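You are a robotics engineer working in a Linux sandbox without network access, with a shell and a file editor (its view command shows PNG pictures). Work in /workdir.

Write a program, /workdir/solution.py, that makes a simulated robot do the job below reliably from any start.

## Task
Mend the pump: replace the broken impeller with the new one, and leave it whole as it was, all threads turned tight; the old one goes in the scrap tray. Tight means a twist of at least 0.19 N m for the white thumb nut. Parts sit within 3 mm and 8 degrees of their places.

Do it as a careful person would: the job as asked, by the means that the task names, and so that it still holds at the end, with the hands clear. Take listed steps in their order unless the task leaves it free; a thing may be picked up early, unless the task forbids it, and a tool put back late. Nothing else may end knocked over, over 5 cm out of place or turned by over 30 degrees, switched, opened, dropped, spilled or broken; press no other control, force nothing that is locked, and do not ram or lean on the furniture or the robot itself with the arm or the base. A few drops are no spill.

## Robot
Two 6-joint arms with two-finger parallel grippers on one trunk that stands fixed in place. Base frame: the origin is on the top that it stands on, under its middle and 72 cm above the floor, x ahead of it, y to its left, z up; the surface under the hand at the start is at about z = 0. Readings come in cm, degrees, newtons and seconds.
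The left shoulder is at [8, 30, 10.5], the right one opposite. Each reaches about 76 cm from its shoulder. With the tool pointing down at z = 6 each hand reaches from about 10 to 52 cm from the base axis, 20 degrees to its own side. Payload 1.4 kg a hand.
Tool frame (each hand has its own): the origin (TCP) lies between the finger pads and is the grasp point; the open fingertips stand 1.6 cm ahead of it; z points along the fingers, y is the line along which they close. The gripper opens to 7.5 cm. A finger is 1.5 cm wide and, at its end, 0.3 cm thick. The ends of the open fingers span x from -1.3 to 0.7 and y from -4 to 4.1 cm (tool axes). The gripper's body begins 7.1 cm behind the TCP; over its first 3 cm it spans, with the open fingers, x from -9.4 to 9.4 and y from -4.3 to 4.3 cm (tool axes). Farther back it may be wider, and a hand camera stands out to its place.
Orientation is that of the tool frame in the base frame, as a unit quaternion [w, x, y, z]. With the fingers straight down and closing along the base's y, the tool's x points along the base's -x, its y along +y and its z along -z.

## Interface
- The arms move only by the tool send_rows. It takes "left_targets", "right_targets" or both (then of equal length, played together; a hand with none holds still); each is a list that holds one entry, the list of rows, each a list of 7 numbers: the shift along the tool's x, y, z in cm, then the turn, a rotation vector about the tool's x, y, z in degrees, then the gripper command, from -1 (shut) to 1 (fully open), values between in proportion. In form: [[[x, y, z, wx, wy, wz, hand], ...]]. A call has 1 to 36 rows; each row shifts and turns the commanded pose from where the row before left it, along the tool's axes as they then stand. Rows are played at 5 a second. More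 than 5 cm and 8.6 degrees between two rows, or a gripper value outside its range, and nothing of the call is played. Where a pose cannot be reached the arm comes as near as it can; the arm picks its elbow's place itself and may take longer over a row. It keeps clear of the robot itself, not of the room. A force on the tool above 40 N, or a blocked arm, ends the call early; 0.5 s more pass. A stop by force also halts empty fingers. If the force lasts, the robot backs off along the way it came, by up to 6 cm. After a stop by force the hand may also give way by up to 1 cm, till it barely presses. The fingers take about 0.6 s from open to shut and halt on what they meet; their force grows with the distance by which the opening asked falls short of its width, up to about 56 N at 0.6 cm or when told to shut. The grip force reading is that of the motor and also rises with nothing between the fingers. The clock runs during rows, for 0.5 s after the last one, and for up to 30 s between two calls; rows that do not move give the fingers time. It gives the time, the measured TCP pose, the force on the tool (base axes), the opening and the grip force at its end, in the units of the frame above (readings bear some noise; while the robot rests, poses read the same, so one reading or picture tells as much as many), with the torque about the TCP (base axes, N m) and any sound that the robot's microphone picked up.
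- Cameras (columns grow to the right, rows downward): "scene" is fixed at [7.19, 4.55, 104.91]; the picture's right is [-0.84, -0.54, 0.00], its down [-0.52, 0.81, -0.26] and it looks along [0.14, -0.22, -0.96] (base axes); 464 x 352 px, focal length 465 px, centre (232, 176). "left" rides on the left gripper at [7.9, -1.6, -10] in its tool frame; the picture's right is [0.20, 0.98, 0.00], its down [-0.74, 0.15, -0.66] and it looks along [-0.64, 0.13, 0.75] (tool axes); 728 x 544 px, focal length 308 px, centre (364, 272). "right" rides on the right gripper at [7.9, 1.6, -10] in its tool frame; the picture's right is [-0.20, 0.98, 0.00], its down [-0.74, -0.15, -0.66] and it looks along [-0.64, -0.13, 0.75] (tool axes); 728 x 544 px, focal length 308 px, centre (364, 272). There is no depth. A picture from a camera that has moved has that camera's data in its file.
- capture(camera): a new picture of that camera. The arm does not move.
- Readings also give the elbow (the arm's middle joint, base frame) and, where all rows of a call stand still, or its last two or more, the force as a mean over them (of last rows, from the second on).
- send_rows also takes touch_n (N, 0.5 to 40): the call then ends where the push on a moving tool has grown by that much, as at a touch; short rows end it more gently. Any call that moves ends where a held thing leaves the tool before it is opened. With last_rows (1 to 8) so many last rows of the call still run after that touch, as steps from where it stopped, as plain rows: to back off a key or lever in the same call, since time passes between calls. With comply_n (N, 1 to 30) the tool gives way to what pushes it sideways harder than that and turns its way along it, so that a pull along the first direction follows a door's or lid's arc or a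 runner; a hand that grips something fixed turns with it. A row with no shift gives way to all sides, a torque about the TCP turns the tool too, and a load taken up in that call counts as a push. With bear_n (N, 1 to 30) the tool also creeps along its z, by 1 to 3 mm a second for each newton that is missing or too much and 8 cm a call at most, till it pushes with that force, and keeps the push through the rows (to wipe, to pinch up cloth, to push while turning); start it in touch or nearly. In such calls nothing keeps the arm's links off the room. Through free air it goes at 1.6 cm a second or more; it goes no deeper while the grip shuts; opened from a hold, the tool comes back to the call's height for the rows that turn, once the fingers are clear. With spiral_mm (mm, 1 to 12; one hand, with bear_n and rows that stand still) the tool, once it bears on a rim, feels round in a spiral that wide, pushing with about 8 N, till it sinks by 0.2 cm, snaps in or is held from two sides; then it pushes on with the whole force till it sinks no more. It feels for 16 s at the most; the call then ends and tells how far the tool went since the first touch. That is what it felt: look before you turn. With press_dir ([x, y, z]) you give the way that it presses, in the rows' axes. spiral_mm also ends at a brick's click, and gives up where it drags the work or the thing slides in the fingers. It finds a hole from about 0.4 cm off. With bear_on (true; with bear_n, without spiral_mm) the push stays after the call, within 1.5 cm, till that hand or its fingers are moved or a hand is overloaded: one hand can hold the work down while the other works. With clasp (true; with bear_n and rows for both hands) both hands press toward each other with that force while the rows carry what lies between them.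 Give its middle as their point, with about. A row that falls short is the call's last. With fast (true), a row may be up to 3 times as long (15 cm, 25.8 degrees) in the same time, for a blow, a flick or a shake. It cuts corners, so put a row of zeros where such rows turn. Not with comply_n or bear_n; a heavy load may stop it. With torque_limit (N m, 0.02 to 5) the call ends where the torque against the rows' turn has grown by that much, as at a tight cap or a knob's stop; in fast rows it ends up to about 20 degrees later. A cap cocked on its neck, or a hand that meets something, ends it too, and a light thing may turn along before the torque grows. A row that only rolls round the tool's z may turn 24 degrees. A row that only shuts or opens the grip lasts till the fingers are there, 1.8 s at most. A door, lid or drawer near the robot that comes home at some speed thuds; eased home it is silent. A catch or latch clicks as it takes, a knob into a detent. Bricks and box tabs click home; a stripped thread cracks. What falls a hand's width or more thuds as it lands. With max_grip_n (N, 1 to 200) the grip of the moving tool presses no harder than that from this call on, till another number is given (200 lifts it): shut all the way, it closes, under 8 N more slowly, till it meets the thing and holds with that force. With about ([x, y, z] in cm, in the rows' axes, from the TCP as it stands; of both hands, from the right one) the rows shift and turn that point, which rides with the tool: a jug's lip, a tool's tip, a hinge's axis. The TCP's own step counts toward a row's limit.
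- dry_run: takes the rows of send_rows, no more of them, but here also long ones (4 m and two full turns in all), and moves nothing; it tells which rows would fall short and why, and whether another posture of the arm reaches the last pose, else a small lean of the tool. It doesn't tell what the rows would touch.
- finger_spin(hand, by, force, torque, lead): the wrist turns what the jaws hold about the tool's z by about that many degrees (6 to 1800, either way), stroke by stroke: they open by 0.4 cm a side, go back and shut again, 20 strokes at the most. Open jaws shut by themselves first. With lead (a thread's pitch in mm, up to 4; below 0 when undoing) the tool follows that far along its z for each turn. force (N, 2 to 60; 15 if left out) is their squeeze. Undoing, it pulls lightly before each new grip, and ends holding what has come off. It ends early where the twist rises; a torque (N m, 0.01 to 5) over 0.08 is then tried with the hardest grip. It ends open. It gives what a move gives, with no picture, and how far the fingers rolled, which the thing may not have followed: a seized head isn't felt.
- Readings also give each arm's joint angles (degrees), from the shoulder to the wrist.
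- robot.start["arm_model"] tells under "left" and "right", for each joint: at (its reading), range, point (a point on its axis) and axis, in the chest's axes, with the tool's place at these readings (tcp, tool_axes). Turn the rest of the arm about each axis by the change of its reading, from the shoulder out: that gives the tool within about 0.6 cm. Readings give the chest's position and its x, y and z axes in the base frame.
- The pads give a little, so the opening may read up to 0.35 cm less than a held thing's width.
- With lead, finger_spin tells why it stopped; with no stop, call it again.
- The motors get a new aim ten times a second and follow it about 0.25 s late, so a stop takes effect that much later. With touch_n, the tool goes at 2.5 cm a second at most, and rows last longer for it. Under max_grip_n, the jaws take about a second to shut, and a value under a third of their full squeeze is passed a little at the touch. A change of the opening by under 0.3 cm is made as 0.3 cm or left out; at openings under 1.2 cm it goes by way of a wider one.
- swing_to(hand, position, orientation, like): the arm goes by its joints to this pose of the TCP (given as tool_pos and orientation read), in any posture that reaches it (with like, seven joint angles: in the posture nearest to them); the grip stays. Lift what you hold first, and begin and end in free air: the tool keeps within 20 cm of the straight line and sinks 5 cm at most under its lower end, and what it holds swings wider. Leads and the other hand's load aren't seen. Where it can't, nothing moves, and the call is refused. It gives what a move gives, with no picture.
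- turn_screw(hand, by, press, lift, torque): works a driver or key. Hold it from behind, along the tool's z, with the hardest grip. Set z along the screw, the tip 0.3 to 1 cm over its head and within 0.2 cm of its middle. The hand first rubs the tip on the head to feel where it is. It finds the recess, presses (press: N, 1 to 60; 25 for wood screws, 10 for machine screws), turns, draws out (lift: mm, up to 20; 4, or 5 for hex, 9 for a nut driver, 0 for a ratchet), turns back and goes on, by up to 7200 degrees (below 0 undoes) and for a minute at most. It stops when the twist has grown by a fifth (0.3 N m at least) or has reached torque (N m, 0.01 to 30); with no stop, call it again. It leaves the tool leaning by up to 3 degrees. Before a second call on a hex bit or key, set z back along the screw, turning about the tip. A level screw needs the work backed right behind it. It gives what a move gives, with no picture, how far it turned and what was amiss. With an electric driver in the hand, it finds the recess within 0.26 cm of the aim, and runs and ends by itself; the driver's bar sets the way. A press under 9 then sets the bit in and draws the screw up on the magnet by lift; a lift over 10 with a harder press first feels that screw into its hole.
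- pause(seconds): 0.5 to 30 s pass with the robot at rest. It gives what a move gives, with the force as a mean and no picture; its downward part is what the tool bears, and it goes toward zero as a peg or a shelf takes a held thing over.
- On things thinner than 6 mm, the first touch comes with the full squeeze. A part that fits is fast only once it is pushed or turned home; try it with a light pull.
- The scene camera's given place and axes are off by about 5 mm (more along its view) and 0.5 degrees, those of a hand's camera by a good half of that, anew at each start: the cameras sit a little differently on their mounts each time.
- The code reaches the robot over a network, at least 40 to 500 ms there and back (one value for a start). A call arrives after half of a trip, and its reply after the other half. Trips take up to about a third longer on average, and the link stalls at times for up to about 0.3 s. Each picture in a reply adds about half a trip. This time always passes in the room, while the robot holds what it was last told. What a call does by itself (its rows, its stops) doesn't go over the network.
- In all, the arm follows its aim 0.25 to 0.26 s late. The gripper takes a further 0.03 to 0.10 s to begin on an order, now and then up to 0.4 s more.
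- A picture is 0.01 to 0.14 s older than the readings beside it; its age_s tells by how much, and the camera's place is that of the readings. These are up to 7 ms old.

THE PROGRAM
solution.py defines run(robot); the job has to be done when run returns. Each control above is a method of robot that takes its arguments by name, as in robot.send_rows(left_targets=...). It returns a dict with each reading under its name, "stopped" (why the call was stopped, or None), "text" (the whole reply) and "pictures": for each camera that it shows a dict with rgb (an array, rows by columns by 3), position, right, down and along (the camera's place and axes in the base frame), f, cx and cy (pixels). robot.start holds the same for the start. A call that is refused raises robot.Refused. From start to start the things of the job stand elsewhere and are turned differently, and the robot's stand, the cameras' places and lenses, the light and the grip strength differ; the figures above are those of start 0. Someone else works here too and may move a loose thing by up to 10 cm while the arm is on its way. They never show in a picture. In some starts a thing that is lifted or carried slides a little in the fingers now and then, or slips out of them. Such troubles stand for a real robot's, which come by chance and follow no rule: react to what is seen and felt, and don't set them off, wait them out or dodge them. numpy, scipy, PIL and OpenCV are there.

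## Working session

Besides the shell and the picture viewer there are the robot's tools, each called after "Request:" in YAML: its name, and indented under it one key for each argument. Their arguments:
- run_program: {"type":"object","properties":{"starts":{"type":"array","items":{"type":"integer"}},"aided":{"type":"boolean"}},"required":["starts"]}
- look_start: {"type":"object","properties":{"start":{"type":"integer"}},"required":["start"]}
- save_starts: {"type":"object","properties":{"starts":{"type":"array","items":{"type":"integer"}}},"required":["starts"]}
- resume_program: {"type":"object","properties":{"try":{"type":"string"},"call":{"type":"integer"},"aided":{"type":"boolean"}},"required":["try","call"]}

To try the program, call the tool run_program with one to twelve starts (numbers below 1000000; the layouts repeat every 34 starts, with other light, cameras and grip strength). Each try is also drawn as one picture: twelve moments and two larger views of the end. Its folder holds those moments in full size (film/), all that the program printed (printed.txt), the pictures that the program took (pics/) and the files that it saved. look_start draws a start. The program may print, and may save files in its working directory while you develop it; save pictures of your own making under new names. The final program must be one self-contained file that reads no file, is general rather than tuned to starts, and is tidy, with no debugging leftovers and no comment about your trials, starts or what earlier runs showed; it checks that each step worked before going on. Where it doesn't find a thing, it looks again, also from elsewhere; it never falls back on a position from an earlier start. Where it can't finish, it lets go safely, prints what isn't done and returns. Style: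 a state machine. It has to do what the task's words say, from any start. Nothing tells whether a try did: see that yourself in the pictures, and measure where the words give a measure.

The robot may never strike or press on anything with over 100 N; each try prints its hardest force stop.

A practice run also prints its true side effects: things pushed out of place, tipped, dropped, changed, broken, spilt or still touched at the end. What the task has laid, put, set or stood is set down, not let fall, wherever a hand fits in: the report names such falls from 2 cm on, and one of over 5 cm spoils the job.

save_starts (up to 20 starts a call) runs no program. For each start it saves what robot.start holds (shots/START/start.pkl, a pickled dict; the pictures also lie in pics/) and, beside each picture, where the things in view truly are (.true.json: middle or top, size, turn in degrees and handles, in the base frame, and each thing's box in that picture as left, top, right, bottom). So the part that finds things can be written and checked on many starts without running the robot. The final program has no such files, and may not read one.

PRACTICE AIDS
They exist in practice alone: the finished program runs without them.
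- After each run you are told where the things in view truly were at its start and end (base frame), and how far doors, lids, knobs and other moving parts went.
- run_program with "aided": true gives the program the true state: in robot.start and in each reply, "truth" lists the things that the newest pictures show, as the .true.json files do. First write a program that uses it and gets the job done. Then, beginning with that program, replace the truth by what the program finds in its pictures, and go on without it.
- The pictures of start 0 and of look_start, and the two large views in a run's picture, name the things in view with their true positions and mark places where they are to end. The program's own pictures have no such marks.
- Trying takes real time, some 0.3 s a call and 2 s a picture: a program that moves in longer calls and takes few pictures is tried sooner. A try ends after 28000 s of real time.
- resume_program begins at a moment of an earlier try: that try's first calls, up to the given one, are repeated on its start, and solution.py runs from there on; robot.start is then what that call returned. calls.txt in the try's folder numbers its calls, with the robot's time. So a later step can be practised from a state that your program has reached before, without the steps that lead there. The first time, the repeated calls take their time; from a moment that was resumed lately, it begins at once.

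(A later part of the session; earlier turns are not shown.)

```bash
cd /workdir && cat src/a_geometry.py src/d_arm.py
```

```text
import cv2
import numpy as np
from scipy.spatial.distance import cdist
from scipy.spatial.transform import Rotation


# ---------------------------------------------------------------- geometry
# Lengths are in cm, angles in degrees, poses are 4 x 4 matrices.

def pose(position=(0, 0, 0), turn=(0, 0, 0)):
    """The pose with this position and this rotation vector."""
    T = np.eye(4)
    T[:3, :3] = Rotation.from_rotvec(np.radians(turn)).as_matrix()
    T[:3, 3] = position
    return T


def upright(x, y, z, yaw=0.0):
    return pose((x, y, z), (0, 0, yaw))


def inv(T):
    out = np.eye(4)
    out[:3, :3] = T[:3, :3].T
    out[:3, 3] = -T[:3, :3].T @ T[:3, 3]
    return out


def apply(T, points):
    return np.asarray(points, float) @ T[:3, :3].T + T[:3, 3]


def turn_of(T):
    return np.degrees(Rotation.from_matrix(T[:3, :3]).as_rotvec())


def yaw_of(T):
    return float(np.degrees(np.arctan2(T[1, 0] - T[0, 1], T[0, 0] + T[1, 1])))


def tilt_of(T):
    return float(np.degrees(np.arccos(np.clip(T[2, 2], -1, 1))))


def wrap(angle, period=360.0):
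    return (angle + period / 2) % period - period / 2


def bearing(vector):
    return float(np.degrees(np.arctan2(vector[1], vector[0])))


def polar(radius, angle):
    return radius * np.array([np.cos(np.radians(angle)), np.sin(np.radians(angle))])


def shifted(T, shift):
    """T moved along the base's axes."""
    return pose(shift) @ T


def nudged(T, step, about=(0, 0, 0)):
    """T shifted by step[:3] and turned by step[3:], in its own axes, about one of its points."""
    return T @ pose(np.add(about, step[:3]), step[3:]) @ pose(np.negative(about))


def offset(A, B):
    """Shift and turn that take A to B, in A's axes."""
    D = inv(A) @ B
    return np.concatenate([D[:3, 3], turn_of(D)])


def norm(vector):
    return float(np.linalg.norm(vector))


FLIP = pose(turn=(0, 180, 0))


def pointing_down(x, y, z, yaw):
    """A tool pose with the fingers down; the hand's camera looks out along the bearing yaw."""
    return upright(x, y, z, yaw) @ FLIP


# Leaning by 15 degrees keeps the fingers' slanted backs clear of the pump and eases the wrist.
LEANING = pose((-0.38, 0, 1.70), (0, -15, 0)) @ FLIP


def gripping(x, y, z, yaw):
    """A leaning tool pose with the pads round the upright line (x, y) and the tips at height z."""
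    return upright(x, y, z, yaw) @ LEANING


# ---------------------------------------------------------------- an arm

class Trouble(Exception):
    """A step did not work."""


class Dropped(Trouble):
    """A part has slipped out of the fingers."""

    def __init__(self, part):
        super().__init__(f"the {part.name} slipped out of the fingers")


class Arm:
    """One arm. Its methods take true poses; pictures of level things correct its readings."""

    JOINTS = (0, 1, 3, 4, 5, 6)

    def __init__(self, robot, side):
        self.robot, self.side = robot, side
        self.mirror = 1 if side == "right" else -1
        model = robot.start["arm_model"][side]
        chest = np.array(robot.start["chest position"], float)
        self.home = np.array(model["at"], float)[list(self.JOINTS)]
        self.limits = np.array(model["range"], float)[list(self.JOINTS)]
        self.axes = np.array(model["axis"], float)[list(self.JOINTS)]
        self.pivots = np.array(model["point"], float)[list(self.JOINTS)] + chest
        turn = Rotation.from_matrix(np.array(model["tool_axes"], float).T).as_rotvec()
        self.home_tool = pose(chest + model["tcp"], np.degrees(turn))
        self.base = self.pivots[0, :2]
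        self.errors = np.zeros(12)  # each joint's offset, and its sag under the hand's weight
        self.sightings = []
        self.note(robot.start)
        self.command = self.read.copy()
        self.hand = 1.0
        self.given_mount = inv(self.read) @ camera_pose(robot.start["pictures"][side])
        self.mount = None  # the camera's pose on the hand, once it has been measured

    # ---- readings and kinematics

    def note(self, reply):
        self.reply = reply
        w, x, y, z = reply[self.side + "_orientation"]
        self.read = pose(reply[self.side + "_tool_pos"], np.degrees(Rotation.from_quat([x, y, z, w]).as_rotvec()))
        self.joints = np.array(reply[self.side + "_joint angles"], float)[list(self.JOINTS)]
        self.gap = reply[self.side + "_finger_gap"]
        self.force = np.array(reply[self.side + "_force"], float)
        self.torque = np.array(reply[self.side + "_wrist_torque"], float)
        return reply

    def chain(self, joints):
        """The tool's pose, and the joints' axes and pivots, at these joint angles."""
        T, axes, pivots = np.eye(4), [], []
        for axis, pivot, angle in zip(self.axes, self.pivots, joints - self.home):
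            axes.append(T[:3, :3] @ axis)
            pivots.append(apply(T, pivot))
            T = T @ pose(pivot, axis * angle) @ pose(-pivot)
        return T @ self.home_tool, np.array(axes), np.array(pivots)

    def sensitivity(self, joints, point):
        """How a point on the tool shifts and turns for each unit of self.errors."""
        tool, axes, pivots = self.chain(joints)
        motion = np.vstack([np.radians(np.cross(axes, point - pivots)).T, axes.T])
        load = (np.cross(apply(tool, (-3, 0, -11)) - pivots, (0, 0, -1)) * axes).sum(1) / 30
        return np.hstack([motion, motion * load])

    def correction(self, joints):
        """What takes a read pose to the true one at these joint angles."""
        tcp = self.chain(joints)[0][:3, 3]
        error = self.sensitivity(joints, tcp) @ self.errors
        return pose(tcp + error[:3], error[3:]) @ pose(-tcp)

    @property
    def tool(self):
        return self.correction(self.joints) @ self.read

    def solve(self, target):
        """The joint angles, elbow up, whose reading is the target; None if out of reach."""
        wrist = apply(target, (-4.3, 0, -13))[:2] - self.base
        swing = bearing(wrist) * self.axes[0, 2]
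        roll = wrap(bearing(wrist) - bearing(-target[:2, 0]))
        joints = np.array([swing, 2.0 * (norm(wrist) - 27), 90 - 1.5 * (norm(wrist) - 30), 75, 90, roll])
        for _ in range(25):
            tool, axes, pivots = self.chain(joints)
            error = np.concatenate([target[:3, 3] - tool[:3, 3], turn_of(target @ inv(tool))])
            if norm(error) < 0.01:
                return joints
            motion = np.vstack([np.radians(np.cross(axes, tool[:3, 3] - pivots)).T, axes.T])
            step = np.linalg.solve(motion.T @ motion + 1e-4 * np.eye(6), motion.T @ error)
            joints = joints + step * min(1.0, 20 / np.abs(step).max())
        return None

    def as_read(self, target):
        """The reading at which the tool truly is at the target, and its joint angles."""
        joints = self.solve(target)
        if joints is None:
            return inv(self.correction(self.joints)) @ target, None
        goal = inv(self.correction(joints)) @ target
        return goal, self.solve(goal)

    def margin(self, joints):
        """Degrees to the nearest joint stop."""
        return float(np.minimum(joints - self.limits[:, 0], self.limits[:, 1] - joints).min())

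    def links(self, joints):
        """Points along the middle of the arm, from the shoulder to the wrist."""
        pivots = self.chain(joints)[2]
        return np.vstack([np.linspace(pivots[1], pivots[2], 5), np.linspace(pivots[2], pivots[3], 9), pivots[4:]])

    def learn(self, view, outline, place, floor, anchored=False):
        """Fit the joints' errors to all sightings of things that stand level on a floor of known height.

        Anchored sightings are all of one thing in one place. Corrects the view, and gives the place anew.
        """
        middle = pose(outline.middle)
        noise = np.array([0.12, 0.12, 0.06 + 0.2 / outline.size, 2.2 / outline.size, 2.2 / outline.size, 0.5])
        weights = np.array([anchored, anchored, 1, 1, 1, anchored]) / noise
        self.sightings.append((view.joints, inv(view.correction) @ place @ middle, floor + middle[2, 3], weights))
        rows = [np.diag(1 / np.array([1.5] * 6 + [0.2, 1.0, 1.5, 1.5, 0.7, 0.3] + [3.0, 3.0, 6.0]))]
        values = [np.zeros(15)]
        for joints, seen, height, weights in self.sightings:
            first = self.sightings[0][1] if weights[0] else seen
            level = upright(*first[:2, 3], height, yaw_of(first))
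            slope = np.hstack([self.sensitivity(joints, seen[:3, 3]), -np.eye(6)[:, [0, 1, 5]]])
            rows.append(slope * weights[:, None])
            values.append(np.concatenate([(level - seen)[:3, 3], turn_of(level @ inv(seen))]) * weights)
        self.errors = np.linalg.lstsq(np.vstack(rows), np.concatenate(values), rcond=None)[0][:12]
        change = self.correction(view.joints) @ inv(view.correction)
        view.camera, view.tool, view.correction = change @ view.camera, change @ view.tool, change @ view.correction
        return change @ place

    # ---- pictures

    def look(self):
        picture = self.robot.capture(camera=self.side)["pictures"][self.side]
        self.read = camera_pose(picture) @ inv(self.given_mount)
        view = View(picture, self.tool @ self.mount, self.tool, self.gap)
        view.joints, view.correction = self.joints, self.correction(self.joints)
        return view

    def find_fingers(self):
        """Measure how the camera sits on the hand, from the open fingers' outline."""
        picture = self.robot.capture(camera=self.side)["pictures"][self.side]
        given = self.given_mount
        view = View(picture, given)
        steps = [(*(given[:3, 2] * d), 0, 0, 0) for d in np.arange(-0.9, 1, 0.3)]
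        shape = finger_outline(self.mirror)
        fit = view.find(shape, np.eye(4), (0.5, 0.5, 0.5, 0.01, 0.01, 0.01), 19, steps)
        log("fingers", (round(fit.score, 2), fit.place[:3, 3]))
        if fit.score > 0.75:
            self.mount = shifted(given, -fit.place[:3, 3])

    # ---- motion

    def rows(self, steps, shift, turn):
        """Rows from the present command on. A step is a pose, an opening (float) or a wait (int)."""
        rows, here, hand = [], self.command, self.hand
        for step in steps:
            if isinstance(step, int):
                rows += [[0.0] * 6 + [hand]] * step
            elif isinstance(step, float):
                hand = round(float(np.clip(step / 3.75 - 1, -1, 1)), 2)
                rows.append([0.0] * 6 + [hand])
            else:
                start, whole = here, offset(here, self.as_read(step)[0])
                count = int(np.ceil(max(norm(whole[:3]) / shift, norm(whole[3:]) / turn, 1e-6)))
                for k in range(1, count + 1):
                    row = np.round(offset(here, start @ pose(whole[:3] * k / count, whole[3:] * k / count)), 2)
                    rows.append([*map(float, row), hand])
                    here = here @ pose(row[:3], row[3:])
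        return rows

    def go(self, *steps, shift=3.0, turn=8.0, **options):
        """Play the steps, with straight lines between poses; gives why it stopped, or None."""
        rows = self.rows(steps, shift, turn)
        if turn > 8.5:
            options["fast"] = True
        for first in range(0, len(rows), 36):
            part = rows[first:first + 36]
            reply = self.note(self.robot.send_rows(**{self.side + "_targets": [part]}, **options))
            for row in part:
                self.command = self.command @ pose(row[:3], row[3:6])
            self.hand = part[-1][6]
            stop = reply["stopped"] or next((key for key in reply if "out of reach" in key), None)
            if stop or {"bear_n", "comply_n"} & set(options):
                self.command = self.read.copy()
            if stop:
                return stop
        return None

    @property
    def aim(self):
        """The true pose that the present command stands for."""
        return self.correction(self.joints) @ self.command

    def settle(self, target, within=0.06, lean=0.7, tries=6):
        """Correct the command until the tool rests at the target; gives the distance left."""
        for _ in range(tries):
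            error = offset(self.tool, target)
            away = target[:3, 3] - self.tool[:3, 3]
            if norm(away[:2]) < within and abs(away[2]) < 2 * within and norm(error[3:]) < lean:
                break
            if self.go(nudged(self.aim, error * np.repeat([0.7, 0.5], 3)), 3):
                break
        return norm((target - self.tool)[:2, 3])
```

```bash
cd /workdir && cat src/b_vision.py src/c_shapes.py
```

```text
# ---------------------------------------------------------------- outlines in pictures

class Outline:
    """Points and tangents along a thing's edges, and upright cylinders that may hide them."""

    def __init__(self, middle=0.0):
        self.points = np.zeros((0, 3))
        self.tangents = np.zeros((0, 3))
        self.flanks = np.zeros(0)  # how far a point stands aside from its axis, as seen by the eye
        self.names = np.zeros(0, object)
        self.solids = []
        self.middle = np.array([0, 0, middle], float)

    @property
    def size(self):
        return float(np.linalg.norm(self.points - self.middle, axis=1).mean())

    def add(self, name, points, tangents, flanks=0.0):
        self.points = np.vstack([self.points, points])
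        self.tangents = np.vstack([self.tangents, tangents])
        self.flanks = np.concatenate([self.flanks, np.zeros(len(points)) + flanks])
        self.names = np.concatenate([self.names, np.full(len(points), name, object)])
        return self

    def ring(self, name, centre, radius, count, arc=(0, 360)):
        a = np.radians(arc[0] + (np.arange(count) + 0.5) / count * (arc[1] - arc[0]))
        rim = np.stack([np.cos(a), np.sin(a), 0 * a], 1)
        return self.add(name, np.add(centre, radius * rim), np.cross([0, 0, 1], rim))

    def line(self, name, a, b, count, flank=0.0):
        a, b = np.array(a, float), np.array(b, float)
        t = (np.arange(count)[:, None] + 0.5) / count
        return self.add(name, a + t * (b - a), np.tile((b - a) / norm(b - a), (count, 1)), flank)

    def box(self, name, x0, x1, y0, y1, z, spacing, corner=0.0):
        for y in (y0, y1):
            self.line(name, (x0 + corner, y, z), (x1 - corner, y, z), int((x1 - x0) / spacing))
        for x in (x0, x1):
            self.line(name, (x, y0 + corner, z), (x, y1 - corner, z), int((y1 - y0) / spacing))
        return self

    def solid(self, x, y, radius, low, high):
        self.solids.append((x, y, radius, low, high))
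        return self

    def pillar(self, name, x, y, radius, low, high, count):
        """An upright cylinder and its two flanks."""
        for flank in (-radius, radius):
            self.line(name, (x, y, low), (x, y, high), count, flank)
        return self.solid(x, y, radius - 0.04, low, high)

    def join(self, other, place, prefix="", edges=True):
        if edges:
            self.add(prefix + other.names, apply(place, other.points), other.tangents @ place[:3, :3].T, other.flanks)
        for x, y, radius, low, high in other.solids:
            x, y, z = apply(place, (x, y, 0))
            self.solid(x, y, radius, low + z, high + z)
        return self

    def seen_from(self, eye):
        sight = eye[:2] - self.points[:, :2]
        reach = np.maximum(np.linalg.norm(sight, axis=1), 1e-6)
        sine = np.clip(self.flanks / reach, -1, 1)[:, None]
        aside = (sight[:, ::-1] * (-1, 1) * np.sqrt(1 - sine ** 2) + sight * sine) / reach[:, None]
        return self.points + np.pad(aside * self.flanks[:, None], ((0, 0), (0, 1)))


def behind_cylinders(points, eye, solids):
    sight = eye - points
    hidden = np.zeros(len(points), bool)
    flat = sight[:, :2]
    rise = np.where(np.abs(sight[:, 2]) < 1e-6, 1e-6, sight[:, 2])
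    for x, y, radius, low, high in solids:
        levels = (low - points[:, 2]) / rise, (high - points[:, 2]) / rise
        first, last = np.maximum(np.minimum(*levels), 0.003), np.minimum(np.maximum(*levels), 1.0)
        start = points[:, :2] - (x, y)
        t = -(start * flat).sum(1) / ((flat * flat).sum(1) + 1e-9)
        t = np.clip(t, first, np.maximum(first, last))
        hidden |= (last > first) & (np.linalg.norm(start + t[:, None] * flat, axis=1) < radius)
    return hidden


def behind_fingers(points, eye, gap):
    """Which points (tool axes) the fingers or the gripper's body hide from the eye."""
    hidden = np.zeros(len(points), bool)
    sight = eye - points
    pieces = [[(0, 0, 1, -6.3), (1, 0, 0, 1.5)]]
    for side in (-1, 1):
        common = [(1, 0, 0, 0.7), (0, -side, 0, 0.05 - gap / 2), (0, 0, 1, 1.7), (-1, 0, 0.95, 2.1)]
        pieces.append(common + [(0, side, 0.2, gap / 2 + 0.66)])
        pieces.append(common + [(0, side, 0.43, gap / 2 + 0.36), (0, 0, 1, -0.8)])
    for planes in pieces:
        planes = np.array(planes, float)
        room = planes[:, 3] - points @ planes[:, :3].T
        rate = sight @ planes[:, :3].T
        t = room / np.where(np.abs(rate) < 1e-9, 1e-9, rate)
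        enter = np.where(rate < 0, t, 0).max(1)
        leave = np.where(rate >= 0, t, 1).min(1)
        hidden |= leave > np.maximum(enter, 0) + 0.002
    return hidden


class Fit:
    """Where a thing was found, and the share of its visible outline that lies on edges."""

    def __init__(self, place, names, hits, support):
        self.place, self.names, self.hits, self.support = place, names, hits, support
        self.count = len(hits)
        self.score = float(hits.mean()) if len(hits) else 0.0

    def share(self, prefix):
        chosen = np.array([name.startswith(prefix) for name in self.names], bool)
        return float(self.hits[chosen].mean()) if chosen.any() else 0.0


def best_of(fits):
    return max(fits, key=lambda fit: fit.support)


class View:
    """A picture with its camera's pose; for a hand's camera also the tool's pose and opening."""

    def __init__(self, picture, camera=None, tool=None, gap=None):
        self.rgb = np.ascontiguousarray(picture["rgb"])
        self.camera = camera_pose(picture) if camera is None else camera
        self.tool, self.gap = tool, gap
        self.f = picture["f"]
        self.centre = np.array([picture["cx"], picture["cy"]]) - 0.5
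        self.size = np.array(self.rgb.shape[1::-1])
        self.smooth = cv2.GaussianBlur(self.rgb.astype(np.float32), (0, 0), 0.8)
        toned = 16 * np.sqrt(self.smooth + 12)
        self.gx = cv2.Sobel(toned, cv2.CV_32F, 1, 0) / 8
        self.gy = cv2.Sobel(toned, cv2.CV_32F, 0, 1) / 8
        self.maps = {}

    @property
    def eye(self):
        return self.camera[:3, 3]

    def project(self, points):
        q = (np.asarray(points) - self.eye) @ self.camera[:3, :3]
        return self.centre + self.f * q[..., :2] / np.maximum(q[..., 2:], 0.1)

    def ray(self, pixels):
        q = (np.asarray(pixels, float) - self.centre) / self.f
        return np.concatenate([q, np.ones(q.shape[:-1] + (1,))], -1) @ self.camera[:3, :3].T

    def on_plane(self, pixels, z):
        ray = self.ray(pixels)
        return self.eye + ray * (z - self.eye[2]) / np.minimum(ray[..., 2:], -1e-3)

    def shows(self, points):
        """Which points lie in the picture and clear of the hand."""
        pixels = self.project(points)
        seen = ((pixels > 3) & (pixels < self.size - 4)).all(1)
        if self.tool is not None:
            back = inv(self.tool)
            seen &= ~behind_fingers(apply(back, points), apply(back, self.eye), self.gap)
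        return seen

    def hues(self, points):
        """The logarithms of red to green and of blue to green at a list or grid of points."""
        pixels = self.project(points).astype(np.float32)
        colours = np.log(cv2.remap(self.smooth, pixels.reshape(len(pixels), -1, 2), None, cv2.INTER_LINEAR) + 10)
        return (colours[..., ::2] - colours[..., 1:2]).reshape(pixels.shape)

    def trace(self, outline, place):
        """The visible points of an outline: their names, places, pixels and normals in the picture."""
        eye = apply(inv(place), self.eye)
        points = outline.seen_from(eye)
        seen = self.shows(apply(place, points)) & ~behind_cylinders(points, eye, outline.solids)
        points = points[seen]
        pixels = self.project(apply(place, points))
        along = self.project(apply(place, points + 0.01 * outline.tangents[seen])) - pixels
        along /= np.linalg.norm(along, axis=1, keepdims=True) + 1e-12
        return outline.names[seen], points, pixels, along[:, ::-1] * (-1, 1)

    def edge_maps(self, spread):
        """For twelve directions: how clear an edge lies within about spread pixels."""
        if spread not in self.maps:
            xx, yy, xy = ((a * b).mean(2) for a, b in
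                          ((self.gx, self.gx), (self.gy, self.gy), (self.gx, self.gy)))
            maps = []
            for angle in np.arange(12) * np.pi / 12:
                c, s = np.float32(np.cos(angle)), np.float32(np.sin(angle))
                across = np.maximum(c * c * xx + 2 * c * s * xy + s * s * yy, 0)
                edge = np.maximum(np.sqrt(across) - 1.5 * np.sqrt(np.maximum(xx + yy - across, 0)), 0)
                edge = cv2.dilate(edge / (edge + 3.5), np.ones((spread, spread), np.uint8))
                maps.append(cv2.GaussianBlur(edge, (0, 0), spread / 2))
            self.maps[spread] = np.array(maps)
        return self.maps[spread]

    def nearest_edges(self, pixels, normals, reach):
        """How far along each normal the likeliest edge lies, and how clear it is (0 to 1)."""
        steps = np.arange(-reach - 0.5, reach + 0.51, 0.5)
        grid = (pixels[:, None] + steps[:, None] * normals[:, None]).astype(np.float32)
        gx, gy = (cv2.remap(g, grid, None, cv2.INTER_CUBIC) for g in (self.gx, self.gy))
        nx, ny = normals[:, 0, None, None], normals[:, 1, None, None]
        across = np.sqrt(((gx * nx + gy * ny) ** 2).mean(2))
        along = np.sqrt(((gy * nx - gx * ny) ** 2).mean(2))
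        mid = across[:, 1:-1]
        peak = (mid >= across[:, :-2]) & (mid > across[:, 2:]) & (mid > 2 * along[:, 1:-1]) & (mid > 1.2)
        merit = peak * mid / (mid + 5) * np.exp(-(steps[1:-1] / reach) ** 2)
        best, rows = merit.argmax(1) + 1, np.arange(len(pixels))
        a, b, c = (across[rows, best + k] for k in (-1, 0, 1))
        between = np.clip(0.5 * (a - c) / (a - 2 * b + c - 1e-9), -1, 1)
        return steps[best] + 0.5 * between, (merit.max(1) > 0) * b / (b + 5)

    def refine(self, outline, place, prior, sigma, reaches=(4, 3, 2, 1.5)):
        """Draw an outline onto the picture's edges; sigma is how far it may lie from the prior."""
        about = pose(outline.middle)
        stiffness = 1 / np.square(sigma)
        small = np.array([1e-3] * 3 + [1e-2] * 3)
        for reach in reaches:
            _, points, pixels, normals = self.trace(outline, place)
            if len(points) < 8:
                break
            away, weight = self.nearest_edges(pixels, normals, reach)
            goal = pixels + away[:, None] * normals

            def miss(T):
                return ((self.project(apply(T, points)) - goal) * normals).sum(1)

            slope = np.stack([(miss(nudged(place, d, outline.middle)) - miss(place)) / d.sum()
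                              for d in np.diag(small)], 1)
            for _ in range(4):
                error = miss(place)
                w = weight / (1 + (error / (0.35 * reach)) ** 2) ** 2
                drift = offset(prior @ about, place @ about)
                step = np.linalg.solve(slope.T @ (slope * w[:, None]) + np.diag(stiffness),
                                       -slope.T @ (w * error) - stiffness * drift)
                place = nudged(place, step, outline.middle)
        return self.judge(outline, place)

    def judge(self, outline, place):
        names, _, pixels, normals = self.trace(outline, place)
        if len(names) < 8:
            return Fit(place, [], np.zeros(0, bool), 0.0)
        away, weight = self.nearest_edges(pixels, normals, 1.5)
        support = float(np.mean(np.sqrt(weight) * np.exp(-(away / 1.0) ** 2)))
        return Fit(place, names, (weight > 0) & (np.abs(away) < 1.0), support)

    def candidates(self, outline, guesses, reach, spread=3, each=1, least=12):
        """Slide the outline over the picture from each guess; the best poses come first."""
        reach, stride = int(reach), 2 if reach > 20 and spread > 2 else 1
        maps = np.pad(self.edge_maps(spread), ((0, 0), (reach, reach), (reach, reach)))
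        found = []
        for guess in guesses:
            _, _, pixels, normals = self.trace(outline, guess)
            if len(pixels) < 12:
                continue
            bins = np.round(np.arctan2(normals[:, 1], normals[:, 0]) * 12 / np.pi).astype(int) % 12
            total = sum(maps[k, y:y + 2 * reach + 1:stride, x:x + 2 * reach + 1:stride]
                        for k, (x, y) in zip(bins, np.round(pixels).astype(int))) / max(len(pixels), least)
            middle = apply(guess, outline.middle)
            for _ in range(each):
                row, column = np.unravel_index(total.argmax(), total.shape)
                ray = self.ray(self.project(middle) + stride * np.array([column, row]) - reach)
                moved = self.eye + ray * (middle - self.eye)[2] / min(ray[2], -1e-3)
                found.append((float(total[row, column]), shifted(guess, moved - middle)))
                cv2.circle(total, (int(column), int(row)), 5 // stride + 1, 0, -1)
        return [place for _, place in sorted(found, key=lambda item: -item[0])]

    def find(self, outline, prior, sigma, reach, variants=((0,) * 6,), tries=4, each=1):
        """The best fit of an outline within reach pixels of the prior and its variants."""
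        guesses = [nudged(prior, np.array(v, float), outline.middle) for v in variants]
        starts = self.candidates(outline, guesses, reach, each=each)[:tries]
        if 0 < reach < 20:
            starts.append(prior)
        fits = [self.refine(outline, start, prior, sigma) for start in starts]
        return self.polish(outline, best_of(fits or [self.judge(outline, prior)]), prior, sigma)

    def polish(self, outline, fit, prior, sigma):
        """Start afresh from poses close to a fit for as long as that finds a better one."""
        hop = np.minimum([0, 0, 0.3] + [7 / outline.size] * 3, sigma)
        hops = np.vstack([np.diag(hop)[2:], hop * [(0, 0, a, b, c, 0) for a in (-1, 0, 1) for b in (-1, 1) for c in (-1, 1)],
                          -np.diag(hop)[2:]])
        for _ in range(4):
            starts = self.candidates(outline, [nudged(fit.place, step, outline.middle) for step in hops], 5)[:5]
            better = best_of([fit] + [self.refine(outline, start, prior, sigma, (2.5, 2, 1.5)) for start in starts])
            if better.support < fit.support + 0.005:
                break
            fit = better
        return fit

    def hunt(self, outline, spots, spacing, z, yaws, sigma, tries=10, each=1):
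        """Fits of an upright outline anywhere near the spots, at any of the yaws; the best come first."""
        guesses = [upright(*spot, z, yaw) for spot in spots for yaw in yaws]
        nearest = min(norm(self.eye - (*spot, z)) for spot in spots)
        reach = min(0.6 * spacing * self.f / nearest, 60)
        starts = self.candidates(outline, guesses, reach, each=each, least=0.45 * len(outline.points))[:tries]
        return sorted((self.refine(outline, start, start, sigma) for start in starts), key=lambda fit: -fit.support)


def grid(xs, ys, spacing):
    return [np.array([x, y]) for x in np.arange(xs[0], xs[1] + 0.1, spacing)
            for y in np.arange(ys[0], ys[1] + 0.1, spacing)]


def camera_pose(picture):
    axes = np.array([picture["right"], picture["down"], picture["along"]], float).T
    return pose(picture["position"], np.degrees(Rotation.from_matrix(axes).as_rotvec()))


def spread_over(z=(0,), tilt=(0,), yaw=(0,)):
    """Steps for View.find: every mix of these heights, tilts and turns."""
    return [(0, 0, dz, a, b, c) for dz in z for a in tilt for b in tilt for c in yaw]


# ---------------------------------------------------------------- the shapes of the things
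# Each part has its origin under its middle. The pump's origin is on the table, under its shaft.

STUDS = [polar(5.4, angle) for angle in (90, 210, 330)]
COVER_SEAT, NUT_SEAT, CAP_SEAT, IMPELLER_SEAT = 7.9, 8.5, 9.5, 6.5

FINGER_EDGES = [  # of the open right hand, as its camera sees them; the left is its mirror image
    ((0.69, -5.59, -4.08), (0.68, -4.44, -1.36), 21), ((0.60, -4.28, -0.19), (0.62, -3.99, 1.29), 6),
    ((0.46, -4.05, 1.70), (0.59, -3.78, 1.44), 3), ((0.41, -3.74, 1.49), (-0.11, -3.73, 1.45), 3),
    ((-0.60, -3.71, 1.30), (-4.04, -3.92, -2.33), 26), ((-4.76, 3.97, -3.11), (-0.72, 3.76, 1.37), 34),
    ((-0.30, 3.82, 1.65), (0.34, 3.83, 1.63), 3), ((0.59, 3.92, 1.42), (0.54, 4.06, 1.65), 3),
    ((0.54, 4.11, 1.21), (0.55, 4.37, -0.27), 6), ((0.57, 4.62, -1.42), (0.56, 6.04, -4.82), 29)]


def finger_outline(mirror):
    shape = Outline()
    for a, b, count in FINGER_EDGES:
        shape.line("finger", np.multiply(a, (1, mirror, 1)), np.multiply(b, (1, mirror, 1)), count)
    return shape


def nut_outline():
    shape = Outline(1.2).ring("rim", (0, 0, 1.5), 1.26, 30).ring("hole", (0, 0, 1.5), 0.29, 10)
    return shape.ring("foot", (0, 0, 0.48), 1.26, 26).pillar("side", 0, 0, 1.27, 0.5, 1.45, 3)


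def cap_outline():
    shape = Outline(0.8).ring("top", (0, 0, 1.5), 0.67, 24).ring("foot", (0, 0, 0.1), 0.89, 28)
    return shape.pillar("side", 0, 0, 0.89, 0.15, 1.2, 7)


def impeller_outline(vanes=range(30, 360, 60)):
    shape = Outline(1.5).ring("disc", (0, 0, 0.3), 2.9, 60).ring("hub", (0, 0, 3), 0.89, 20)
    shape.ring("bore", (0, 0, 3), 0.42, 10).pillar("side", 0, 0, 0.89, 1.4, 2.9, 6).solid(0, 0, 0.85, 0, 1.4)
    for angle in vanes:
        vane = Outline()
        for y in (-0.13, 0.13):
            vane.line("vane", (1.0, y, 1.13), (2.8, y, 1.05), 6)
        shape.join(vane, upright(0, 0, 0, angle))
    return shape


def cover_outline():
    shape = Outline(1.5).ring("spout", (0, 0, 4.18), 1.73, 30).ring("bore", (0, 0, 4.18), 1.37, 30)
    third = Outline().ring("disc", (0, 0, 0.58), 4.1, 20, (15, 105)).ring("hole", (5.4, 0, 0.58), 0.365, 8)
    for y in (-0.91, 0.91):
        third.line("lug", (4.1, y, 0.58), (6.3, y, 0.58), 8)
    third.line("lug", (6.3, -0.91, 0.58), (6.3, 0.91, 0.58), 5).solid(4.6, 0, 0.9, 0, 0.5).solid(5.5, 0, 0.9, 0, 0.5)
    for stud in STUDS:
        shape.join(third, upright(0, 0, 0, bearing(stud)))
    return shape.solid(0, 0, 4.04, 0, 0.55).solid(0, 0, 1.68, 0, 4.12)


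def body_outline(uncovered):
    shape = Outline(8.0).box("plate", -8.4, 8.4, -6.67, 6.67, 0.75, 0.5)
    third = Outline().solid(5.3, 0, 0.95, 6.6, 7.75)
    if uncovered:
        z = 7.82
        shape.ring("wall", (0, 0, z), 3.5, 54)
        third.ring("rim", (0, 0, z), 4.06, 14, (19, 101)).pillar("stud", 5.4, 0, 0.3, 8.0, 8.9, 3)
        for way in (-1, 1):
            third.line("lug", (4, 1.15 * way, z), (5.78, 0.87 * way, z), 7)
            third.line("lug", (5.78, 0.87 * way, z), (6.27, 0.38 * way, z), 2)
        third.line("lug", (6.27, -0.38, z), (6.27, 0.38, z), 2)
    for stud in STUDS:
        shape.join(third, upright(0, 0, 0, bearing(stud)))
    return shape.solid(0, 0, 3.95, 5, 7.75).solid(4.5, 0, 3.2, 0, 5).solid(0, 0, 0.4, 7, 10.3)


def tray_outline(height):
    return Outline(height).box("rim", -6.95, 6.95, -6.95, 6.95, height, 0.4, corner=1.2)


def leaflet_outline():
    """The leaflet stands on its lower edge, along y, and leans away along x."""
    sheet = Outline().line("edge", (0, -21, 0), (0, 21, 0), 70).line("edge", (29.7, -21, 0), (29.7, 21, 0), 20)
    for y in (-21, 21):
        sheet.line("edge", (0, y, 0), (29.7, y, 0), 24)
    sheet.box("panel", 1.5, 11.8, -19.7, -6.9, 0, 0.6)
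    return Outline().join(sheet, pose((0, 0, 0.2), (0, -62, 0)))
```

```bash
cd /workdir && cat src/e_bench.py src/g_job.py
```

```text
# ---------------------------------------------------------------- the bench

class Part:
    """A loose part: its looks, how it is gripped and fitted, and where it is."""

    def __init__(self, name, outline, seat, radius, height, width, hold, entry, period):
        self.name, self.outline = name, outline
        self.seat = seat      # its pose in the pump
        self.radius, self.height = radius, height
        self.width = width    # of the piece that the fingers grip
        self.hold = hold      # the height of the fingertips over its foot
        self.entry = entry    # how far over its seat it meets its stud or shaft
        self.period = period  # the turn after which it fits again
        self.fitted = False
        self.berth = None     # the spot on the table that is kept free for it
        self.place = None     # its pose while it lies on the bench
        self.gripped = None   # its pose in the tool's axes as it was gripped,
        self.held = None      # and as it was last seen there


class Tray:
    """A square tray, known by its colour."""

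    FLOOR = 0.4

    def __init__(self, name, height, coloured):
        self.name, self.outline, self.coloured = name, tray_outline(height), coloured
        self.place = None

    def find(self, view):
        """Look for the tray in a picture of the whole table."""
        spots = np.stack(np.meshgrid(np.arange(0, 55, 0.5), np.arange(-62, 62, 0.5), [1.0]), -1)[:, :, 0]
        share = cv2.blur(self.coloured(*view.hues(spots).transpose(2, 0, 1)).astype(np.float32), (25, 25))
        spot = spots.reshape(-1, 3)[share.argmax(), :2]
        fit = view.hunt(self.outline, [spot], 8, 0, range(0, 90, 6), (1, 1, 0.2, 0.3, 0.3, 4), 6)[0]
        log(self.name, (round(share.max(), 2), round(fit.score, 2), f6(fit.place)))
        if share.max() > 0.45 and fit.score > 0.6 and norm(fit.place[:2, 3] - spot) < 5:
            self.place = upright(*fit.place[:2, 3], 0, yaw_of(fit.place))


def is_red(red, blue):
    return (red > 0.28) & (red + blue > 0.2)


def is_blue(red, blue):
    return (blue > 0.03) & (blue - red > 0.13)


def hand_points():
    """Points on the outside of the hand, its camera and its wrist, in the tool's axes."""
    body = [(x, y, -7.1) for x in np.linspace(-9.4, 3, 5) for y in (-4.5, 0, 4.5)]
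    camera = [(x, y, z) for x, z in ((6, -8), (9.5, -8.4), (11, -10.5), (8, -13)) for y in (-3.7, 0, 3.7)]
    wrist = [(-9, y, -14) for y in (-4, 0, 4)]
    return np.array(body + camera + wrist, float)


class Bench:
    """What stands on the table, and the room that it leaves for a hand."""

    HAND = hand_points()

    def __init__(self):
        self.pump = self.leaflet = None
        self.scrap = Tray("scrap tray", 2.5, is_red)
        self.spares = Tray("spares tray", 1.2, is_blue)
        self.nuts = [Part(f"thumb nut {k + 1}", nut_outline(), upright(*stud, NUT_SEAT),
                          radius=1.3, height=1.5, width=2.4, hold=0.3, entry=0.8, period=30)
                     for k, stud in enumerate(STUDS)]
        self.cover = Part("cover", cover_outline(), upright(0, 0, COVER_SEAT),
                          radius=6.4, height=4.2, width=3.4, hold=1.3, entry=1.4, period=360)
        self.cap = Part("cap", cap_outline(), upright(0, 0, CAP_SEAT),
                        radius=0.9, height=1.5, width=1.6, hold=0.3, entry=0.8, period=360)
        self.old, self.new = (Part(name, impeller_outline(vanes), upright(0, 0, IMPELLER_SEAT),
                                   radius=2.9, height=3.0, width=1.65, hold=1.6, entry=3.8, period=60)
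                              for name, vanes in (("old impeller", ()), ("new impeller", range(30, 360, 60))))
        self.parts = [*self.nuts, self.cover, self.cap, self.old, self.new]
        for part in self.parts:
            part.fitted = part is not self.new

    def pump_outline(self):
        shape = body_outline(not self.cover.fitted)
        for part in self.parts:
            if part.fitted:
                shape.join(part.outline, part.seat, part.name + " ", part is self.cover or part in self.nuts)
        return shape

    def find_pump(self, view):
        """Look for the pump in a picture of the whole table."""
        fit = view.hunt(self.pump_outline(), grid((12, 44), (-32, 32), 8), 8, 0, range(0, 360, 10),
                        (1, 1, 0.5, 0.7, 0.7, 4), 12)[0]
        log("scene pump", (round(fit.score, 2), f6(fit.place)))
        if fit.score > 0.55:
            self.pump = upright(*fit.place[:2, 3], 0, yaw_of(fit.place))

    def find_leaflet(self, view):
        fit = view.hunt(leaflet_outline(), grid((38, 62), (-30, 30), 6), 6, 0, range(-24, 25, 3),
                        (1, 1, 0.3, 0.5, 0.5, 3), 8)[0]
        log("scene leaflet", (round(fit.score, 2), f6(fit.place)))
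        if fit.score > 0.5:
            self.leaflet = upright(*fit.place[:2, 3], 0, yaw_of(fit.place))

    @property
    def shelf(self):
        """The near corner of the shelf that overhangs the table to the left of the job's things."""
        marks = ((self.leaflet, (-22.6, 36.5)), (self.spares.place, (0.7, 9.5)), (self.scrap.place, (1.5, 63.5)))
        corners = [place[:2, 3] + step for place, step in marks if place is not None]
        return np.array([*np.mean(corners, 0), 33.0]) if corners else None

    def shelf_room(self, links):
        return float(np.linalg.norm(np.maximum(self.shelf - links, 0), axis=1).min())

    def headroom(self, tool):
        """How far the hand's body stays from the pump, the leaflet, the mast and the arms' feet."""
        points = apply(tool, self.HAND)
        flat, height = points[:, :2], points[:, 2]
        pump = self.pump[:2, 3]
        towers = [((0, 0), 2.2, 100), ((0, 0), 5, 8), ((6, -30), 5, 14), ((6, 30), 5, 14),
                  (pump, 2.0, 12.1), (pump, 6.8, 10), (pump, 8.8, 7.5)]
        gaps = [np.maximum(np.linalg.norm(flat - foot, axis=1) - radius, height - top) for foot, radius, top in towers]
        x, y, _ = apply(inv(self.leaflet), points).T
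        gaps.append(np.maximum(0.47 * height - 0.88 * x, np.abs(y) - 21) - 0.5)
        return float(np.min(gaps))

    def elbow_room(self, spot, ignore=None):
        """How far a spot on the table lies from everything that stands there or is to lie there."""
        point = (*spot, 0)
        gaps = [norm(spot) - 6, outside_box(self.leaflet @ pose((10, 0, 0)), point, 10, 21),
                outside_box(self.pump, point, 8.5, 7.5)]
        gaps += [outside_box(tray.place, point, 7, 7) for tray in (self.scrap, self.spares)]
        gaps += [outside_box(upright(6, y, 0), point, 6, 11) for y in (-30, 30)]
        for part in self.parts:
            taken = part.berth if part.place is None else part.place[:2, 3]
            if taken is not None and part is not ignore:
                gaps.append(norm(spot - taken) - part.radius)
        return min(gaps)

    def floor(self, spot):
        """The height of what a part lies on at this spot."""
        point = (*spot[:2], 0)
        if any(outside_box(tray.place, point, 6.7, 6.7) < 0 for tray in (self.scrap, self.spares)):
            return Tray.FLOOR
        return 0.75 if outside_box(self.pump, point, 8.4, 6.67) < 0 else 0.0

    def passing_height(self, spot):
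        """The height at which fingertips, or the foot of what they hold, pass over a spot."""
        return float(np.interp(norm(spot - self.pump[:2, 3]), (13, 19), (self.ceiling, 6.0)))

    @property
    def ceiling(self):
        return 13.5 if self.cover.fitted else 13.0


def outside_box(place, point, half_x, half_y):
    x, y, _ = np.abs(apply(inv(place), point)) - (half_x, half_y, 0)
    return norm(np.maximum((x, y), 0)) + min(max(x, y), 0)


def levelled(place, height):
    """The upright pose with the same turn and the same point at this height."""
    x, y, z = apply(place, (0, 0, height))
    return upright(x, y, z - height, yaw_of(place))


def stands_out(view, part, place):
    """Whether the part's colour, at this pose, differs from that of the ground round it."""
    hues = []
    for radius, z in ((min(0.6 * part.radius, 3), 0.5 if part.radius > 2 else part.height), (part.radius + 1.5, 0)):
        points = apply(place, [(*polar(radius, angle), z) for angle in range(0, 360, 15)])
        points = points[view.shows(points)]
        if len(points) < 5:
            return False
        hues.append(np.median(view.hues(points), 0))
    return norm(hues[0] - hues[1]) > 0.1


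# ---------------------------------------------------------------- the job, as a state machine

class Job:
    """Each state is a method that does one step, checks it and gives the next state."""

    TRIES = 4

    def __init__(self, robot):
        self.robot, self.bench = robot, Bench()
        self.workers = [Worker(Arm(robot, side), self.bench) for side in ("right", "left")]
        self.main, self.helper = self.workers
        self.main.other, self.helper.other = self.helper, self.main
        self.tight = set()
        self.scrapped = False
        self.state = self.survey
        self.failures = 0

    def run(self):
        while self.state:
            log("STATE", self)
            try:
                self.state, self.failures = self.state(), 0
            except (Trouble, self.robot.Refused) as trouble:
                print(f"{self.state.__name__}: {trouble}")
                self.failures += 1
                if self.failures >= self.TRIES:
                    self.give_up()
                    return
                self.recover(trouble)

    # ---- getting ready

    def survey(self):
        """Find the things on the table, moving the arms where they hide one."""
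        bench = self.bench
        for inward in (None, 0, 30, 60):
            for worker in self.workers:
                if inward is not None and (worker.arm.side == "right" or bench.shelf is not None):
                    worker.stand_by(worker.high_pose(inward))
            for camera in ("scene",) if inward is None else ("scene", "left", "right"):
                view = View(self.robot.capture(camera=camera)["pictures"][camera])
                if bench.pump is None:
                    bench.find_pump(view)
                if bench.leaflet is None:
                    bench.find_leaflet(view)
                for tray in (bench.scrap, bench.spares):
                    if tray.place is None:
                        tray.find(view)
                if all(found is not None for found in (bench.pump, bench.leaflet, bench.scrap.place, bench.spares.place)):
                    return self.get_ready
        raise Trouble("the pump, the leaflet or a tray is not to be seen")

    def get_ready(self):
        """Give the pump to the nearer arm, calibrate that on it and plan where the parts will lie."""
        bench = self.bench
        self.main, self.helper = sorted(self.workers, key=lambda w: norm(bench.pump[:2, 3] - w.arm.base))
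        for worker in self.workers:
            worker.park()
        self.main.check_camera()
        surveyed = bench.pump
        self.main.calibrate()
        shift = (*(bench.pump - surveyed)[:2, 3], 0)
        bench.leaflet = shifted(bench.leaflet, shift)
        for tray in (bench.scrap, bench.spares):
            tray.place = shifted(tray.place, shift)
        bench.new.place = bench.spares.place @ pose((0, 0, Tray.FLOOR))
        if self.main.yaw_at(bench.new.place[:2, 3], bench.new, Tray.FLOOR) is None:
            bench.new.berth = self.main.free_spot(bench.new, self.helper)
        return self.fetch_spare

    def fetch_spare(self):
        """If the new impeller is beyond the main arm's reach, the other arm sets it nearer."""
        bench, new = self.bench, self.bench.new
        if new.berth is not None:
            self.main.park()
            self.helper.check_camera()
            self.helper.pick_up(new, for_pump=False)
            self.helper.set_down(new.berth)
            self.helper.park()
        if self.scrap_spot(self.main) is None:
            bench.old.berth = self.main.free_spot(bench.old, self.helper)
        for part in (bench.cover, *bench.nuts, bench.cap):
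            part.berth = self.main.free_spot(part)
            log("berth", part.berth)
        return self.take_off_nut

    def scrap_spot(self, worker):
        """A spot in the scrap tray that this arm reaches, or None."""
        centre = self.bench.scrap.place[:2, 3]
        spots = (centre - polar(nearer, worker.outward(centre)) for nearer in (0, 2))
        return next((s for s in spots if worker.yaw_at(s, self.bench.old, Tray.FLOOR) is not None), None)

    # ---- taking the pump apart

    def take_off_nut(self):
        nut = next((nut for nut in self.bench.nuts if nut.fitted), None)
        if nut is None:
            return self.take_off_cover
        self.main.unscrew(nut)
        self.main.set_down(nut.berth)
        return self.take_off_nut

    def lay_aside(self, part):
        if part.fitted:
            self.main.take_out(part)
            self.main.set_down(part.berth)

    def take_off_cover(self):
        self.lay_aside(self.bench.cover)
        return self.take_off_cap

    def take_off_cap(self):
        self.lay_aside(self.bench.cap)
        return self.scrap_old_impeller

    def scrap_old_impeller(self):
        bench, old, worker = self.bench, self.bench.old, self.main
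        if old.berth is not None:
            self.lay_aside(old)
            self.main.park()
            self.helper.check_camera()
            worker = self.helper
        if old.fitted:
            worker.take_out(old)
        else:
            worker.pick_up(old, for_pump=False)
        worker.set_down(self.scrap_spot(worker))
        if outside_box(bench.scrap.place, old.place[:3, 3], 4.5, 4.5) > 0:
            raise Trouble("the old impeller is not in the scrap tray")
        self.scrapped = True
        if worker is self.helper:
            worker.park()
        return self.fit_new_impeller

    # ---- putting it together

    def put_on(self, part, push):
        if not part.fitted:
            self.main.pick_up(part)
            self.main.fit_in(push)
        if self.main.stands_proud(part) > 0.25:
            print(f"the {part.name} is not home")

    def fit_new_impeller(self):
        self.put_on(self.bench.new, 8)
        return self.fit_cap

    def fit_cap(self):
        self.put_on(self.bench.cap, 28)
        return self.fit_cover

    def fit_cover(self):
        self.put_on(self.bench.cover, 8)
        return self.screw_on_nut

    def screw_on_nut(self):
        nut = next((nut for nut in self.bench.nuts if nut not in self.tight), None)
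        if nut is None:
            return self.stand_clear
        if nut.fitted:
            _, middle, high = self.main.swing(nut)
            self.main.reach_down_to(nut, 0.3, middle, high)
        else:
            self.main.pick_up(nut)
            self.main.start_thread()
        self.main.run_down(nut)
        self.main.tighten(nut)
        if self.main.stands_proud(nut) > 0.25:
            print(f"{nut.name} is not home")
        self.tight.add(nut)
        return self.screw_on_nut

    def stand_clear(self):
        self.main.park()
        print("The pump is mended.")

    # ---- when a step fails

    def recover(self, trouble):
        pass

    def give_up(self):
        print("Not done:", self.state.__name__)


def run(robot):
    Job(robot).run()
```

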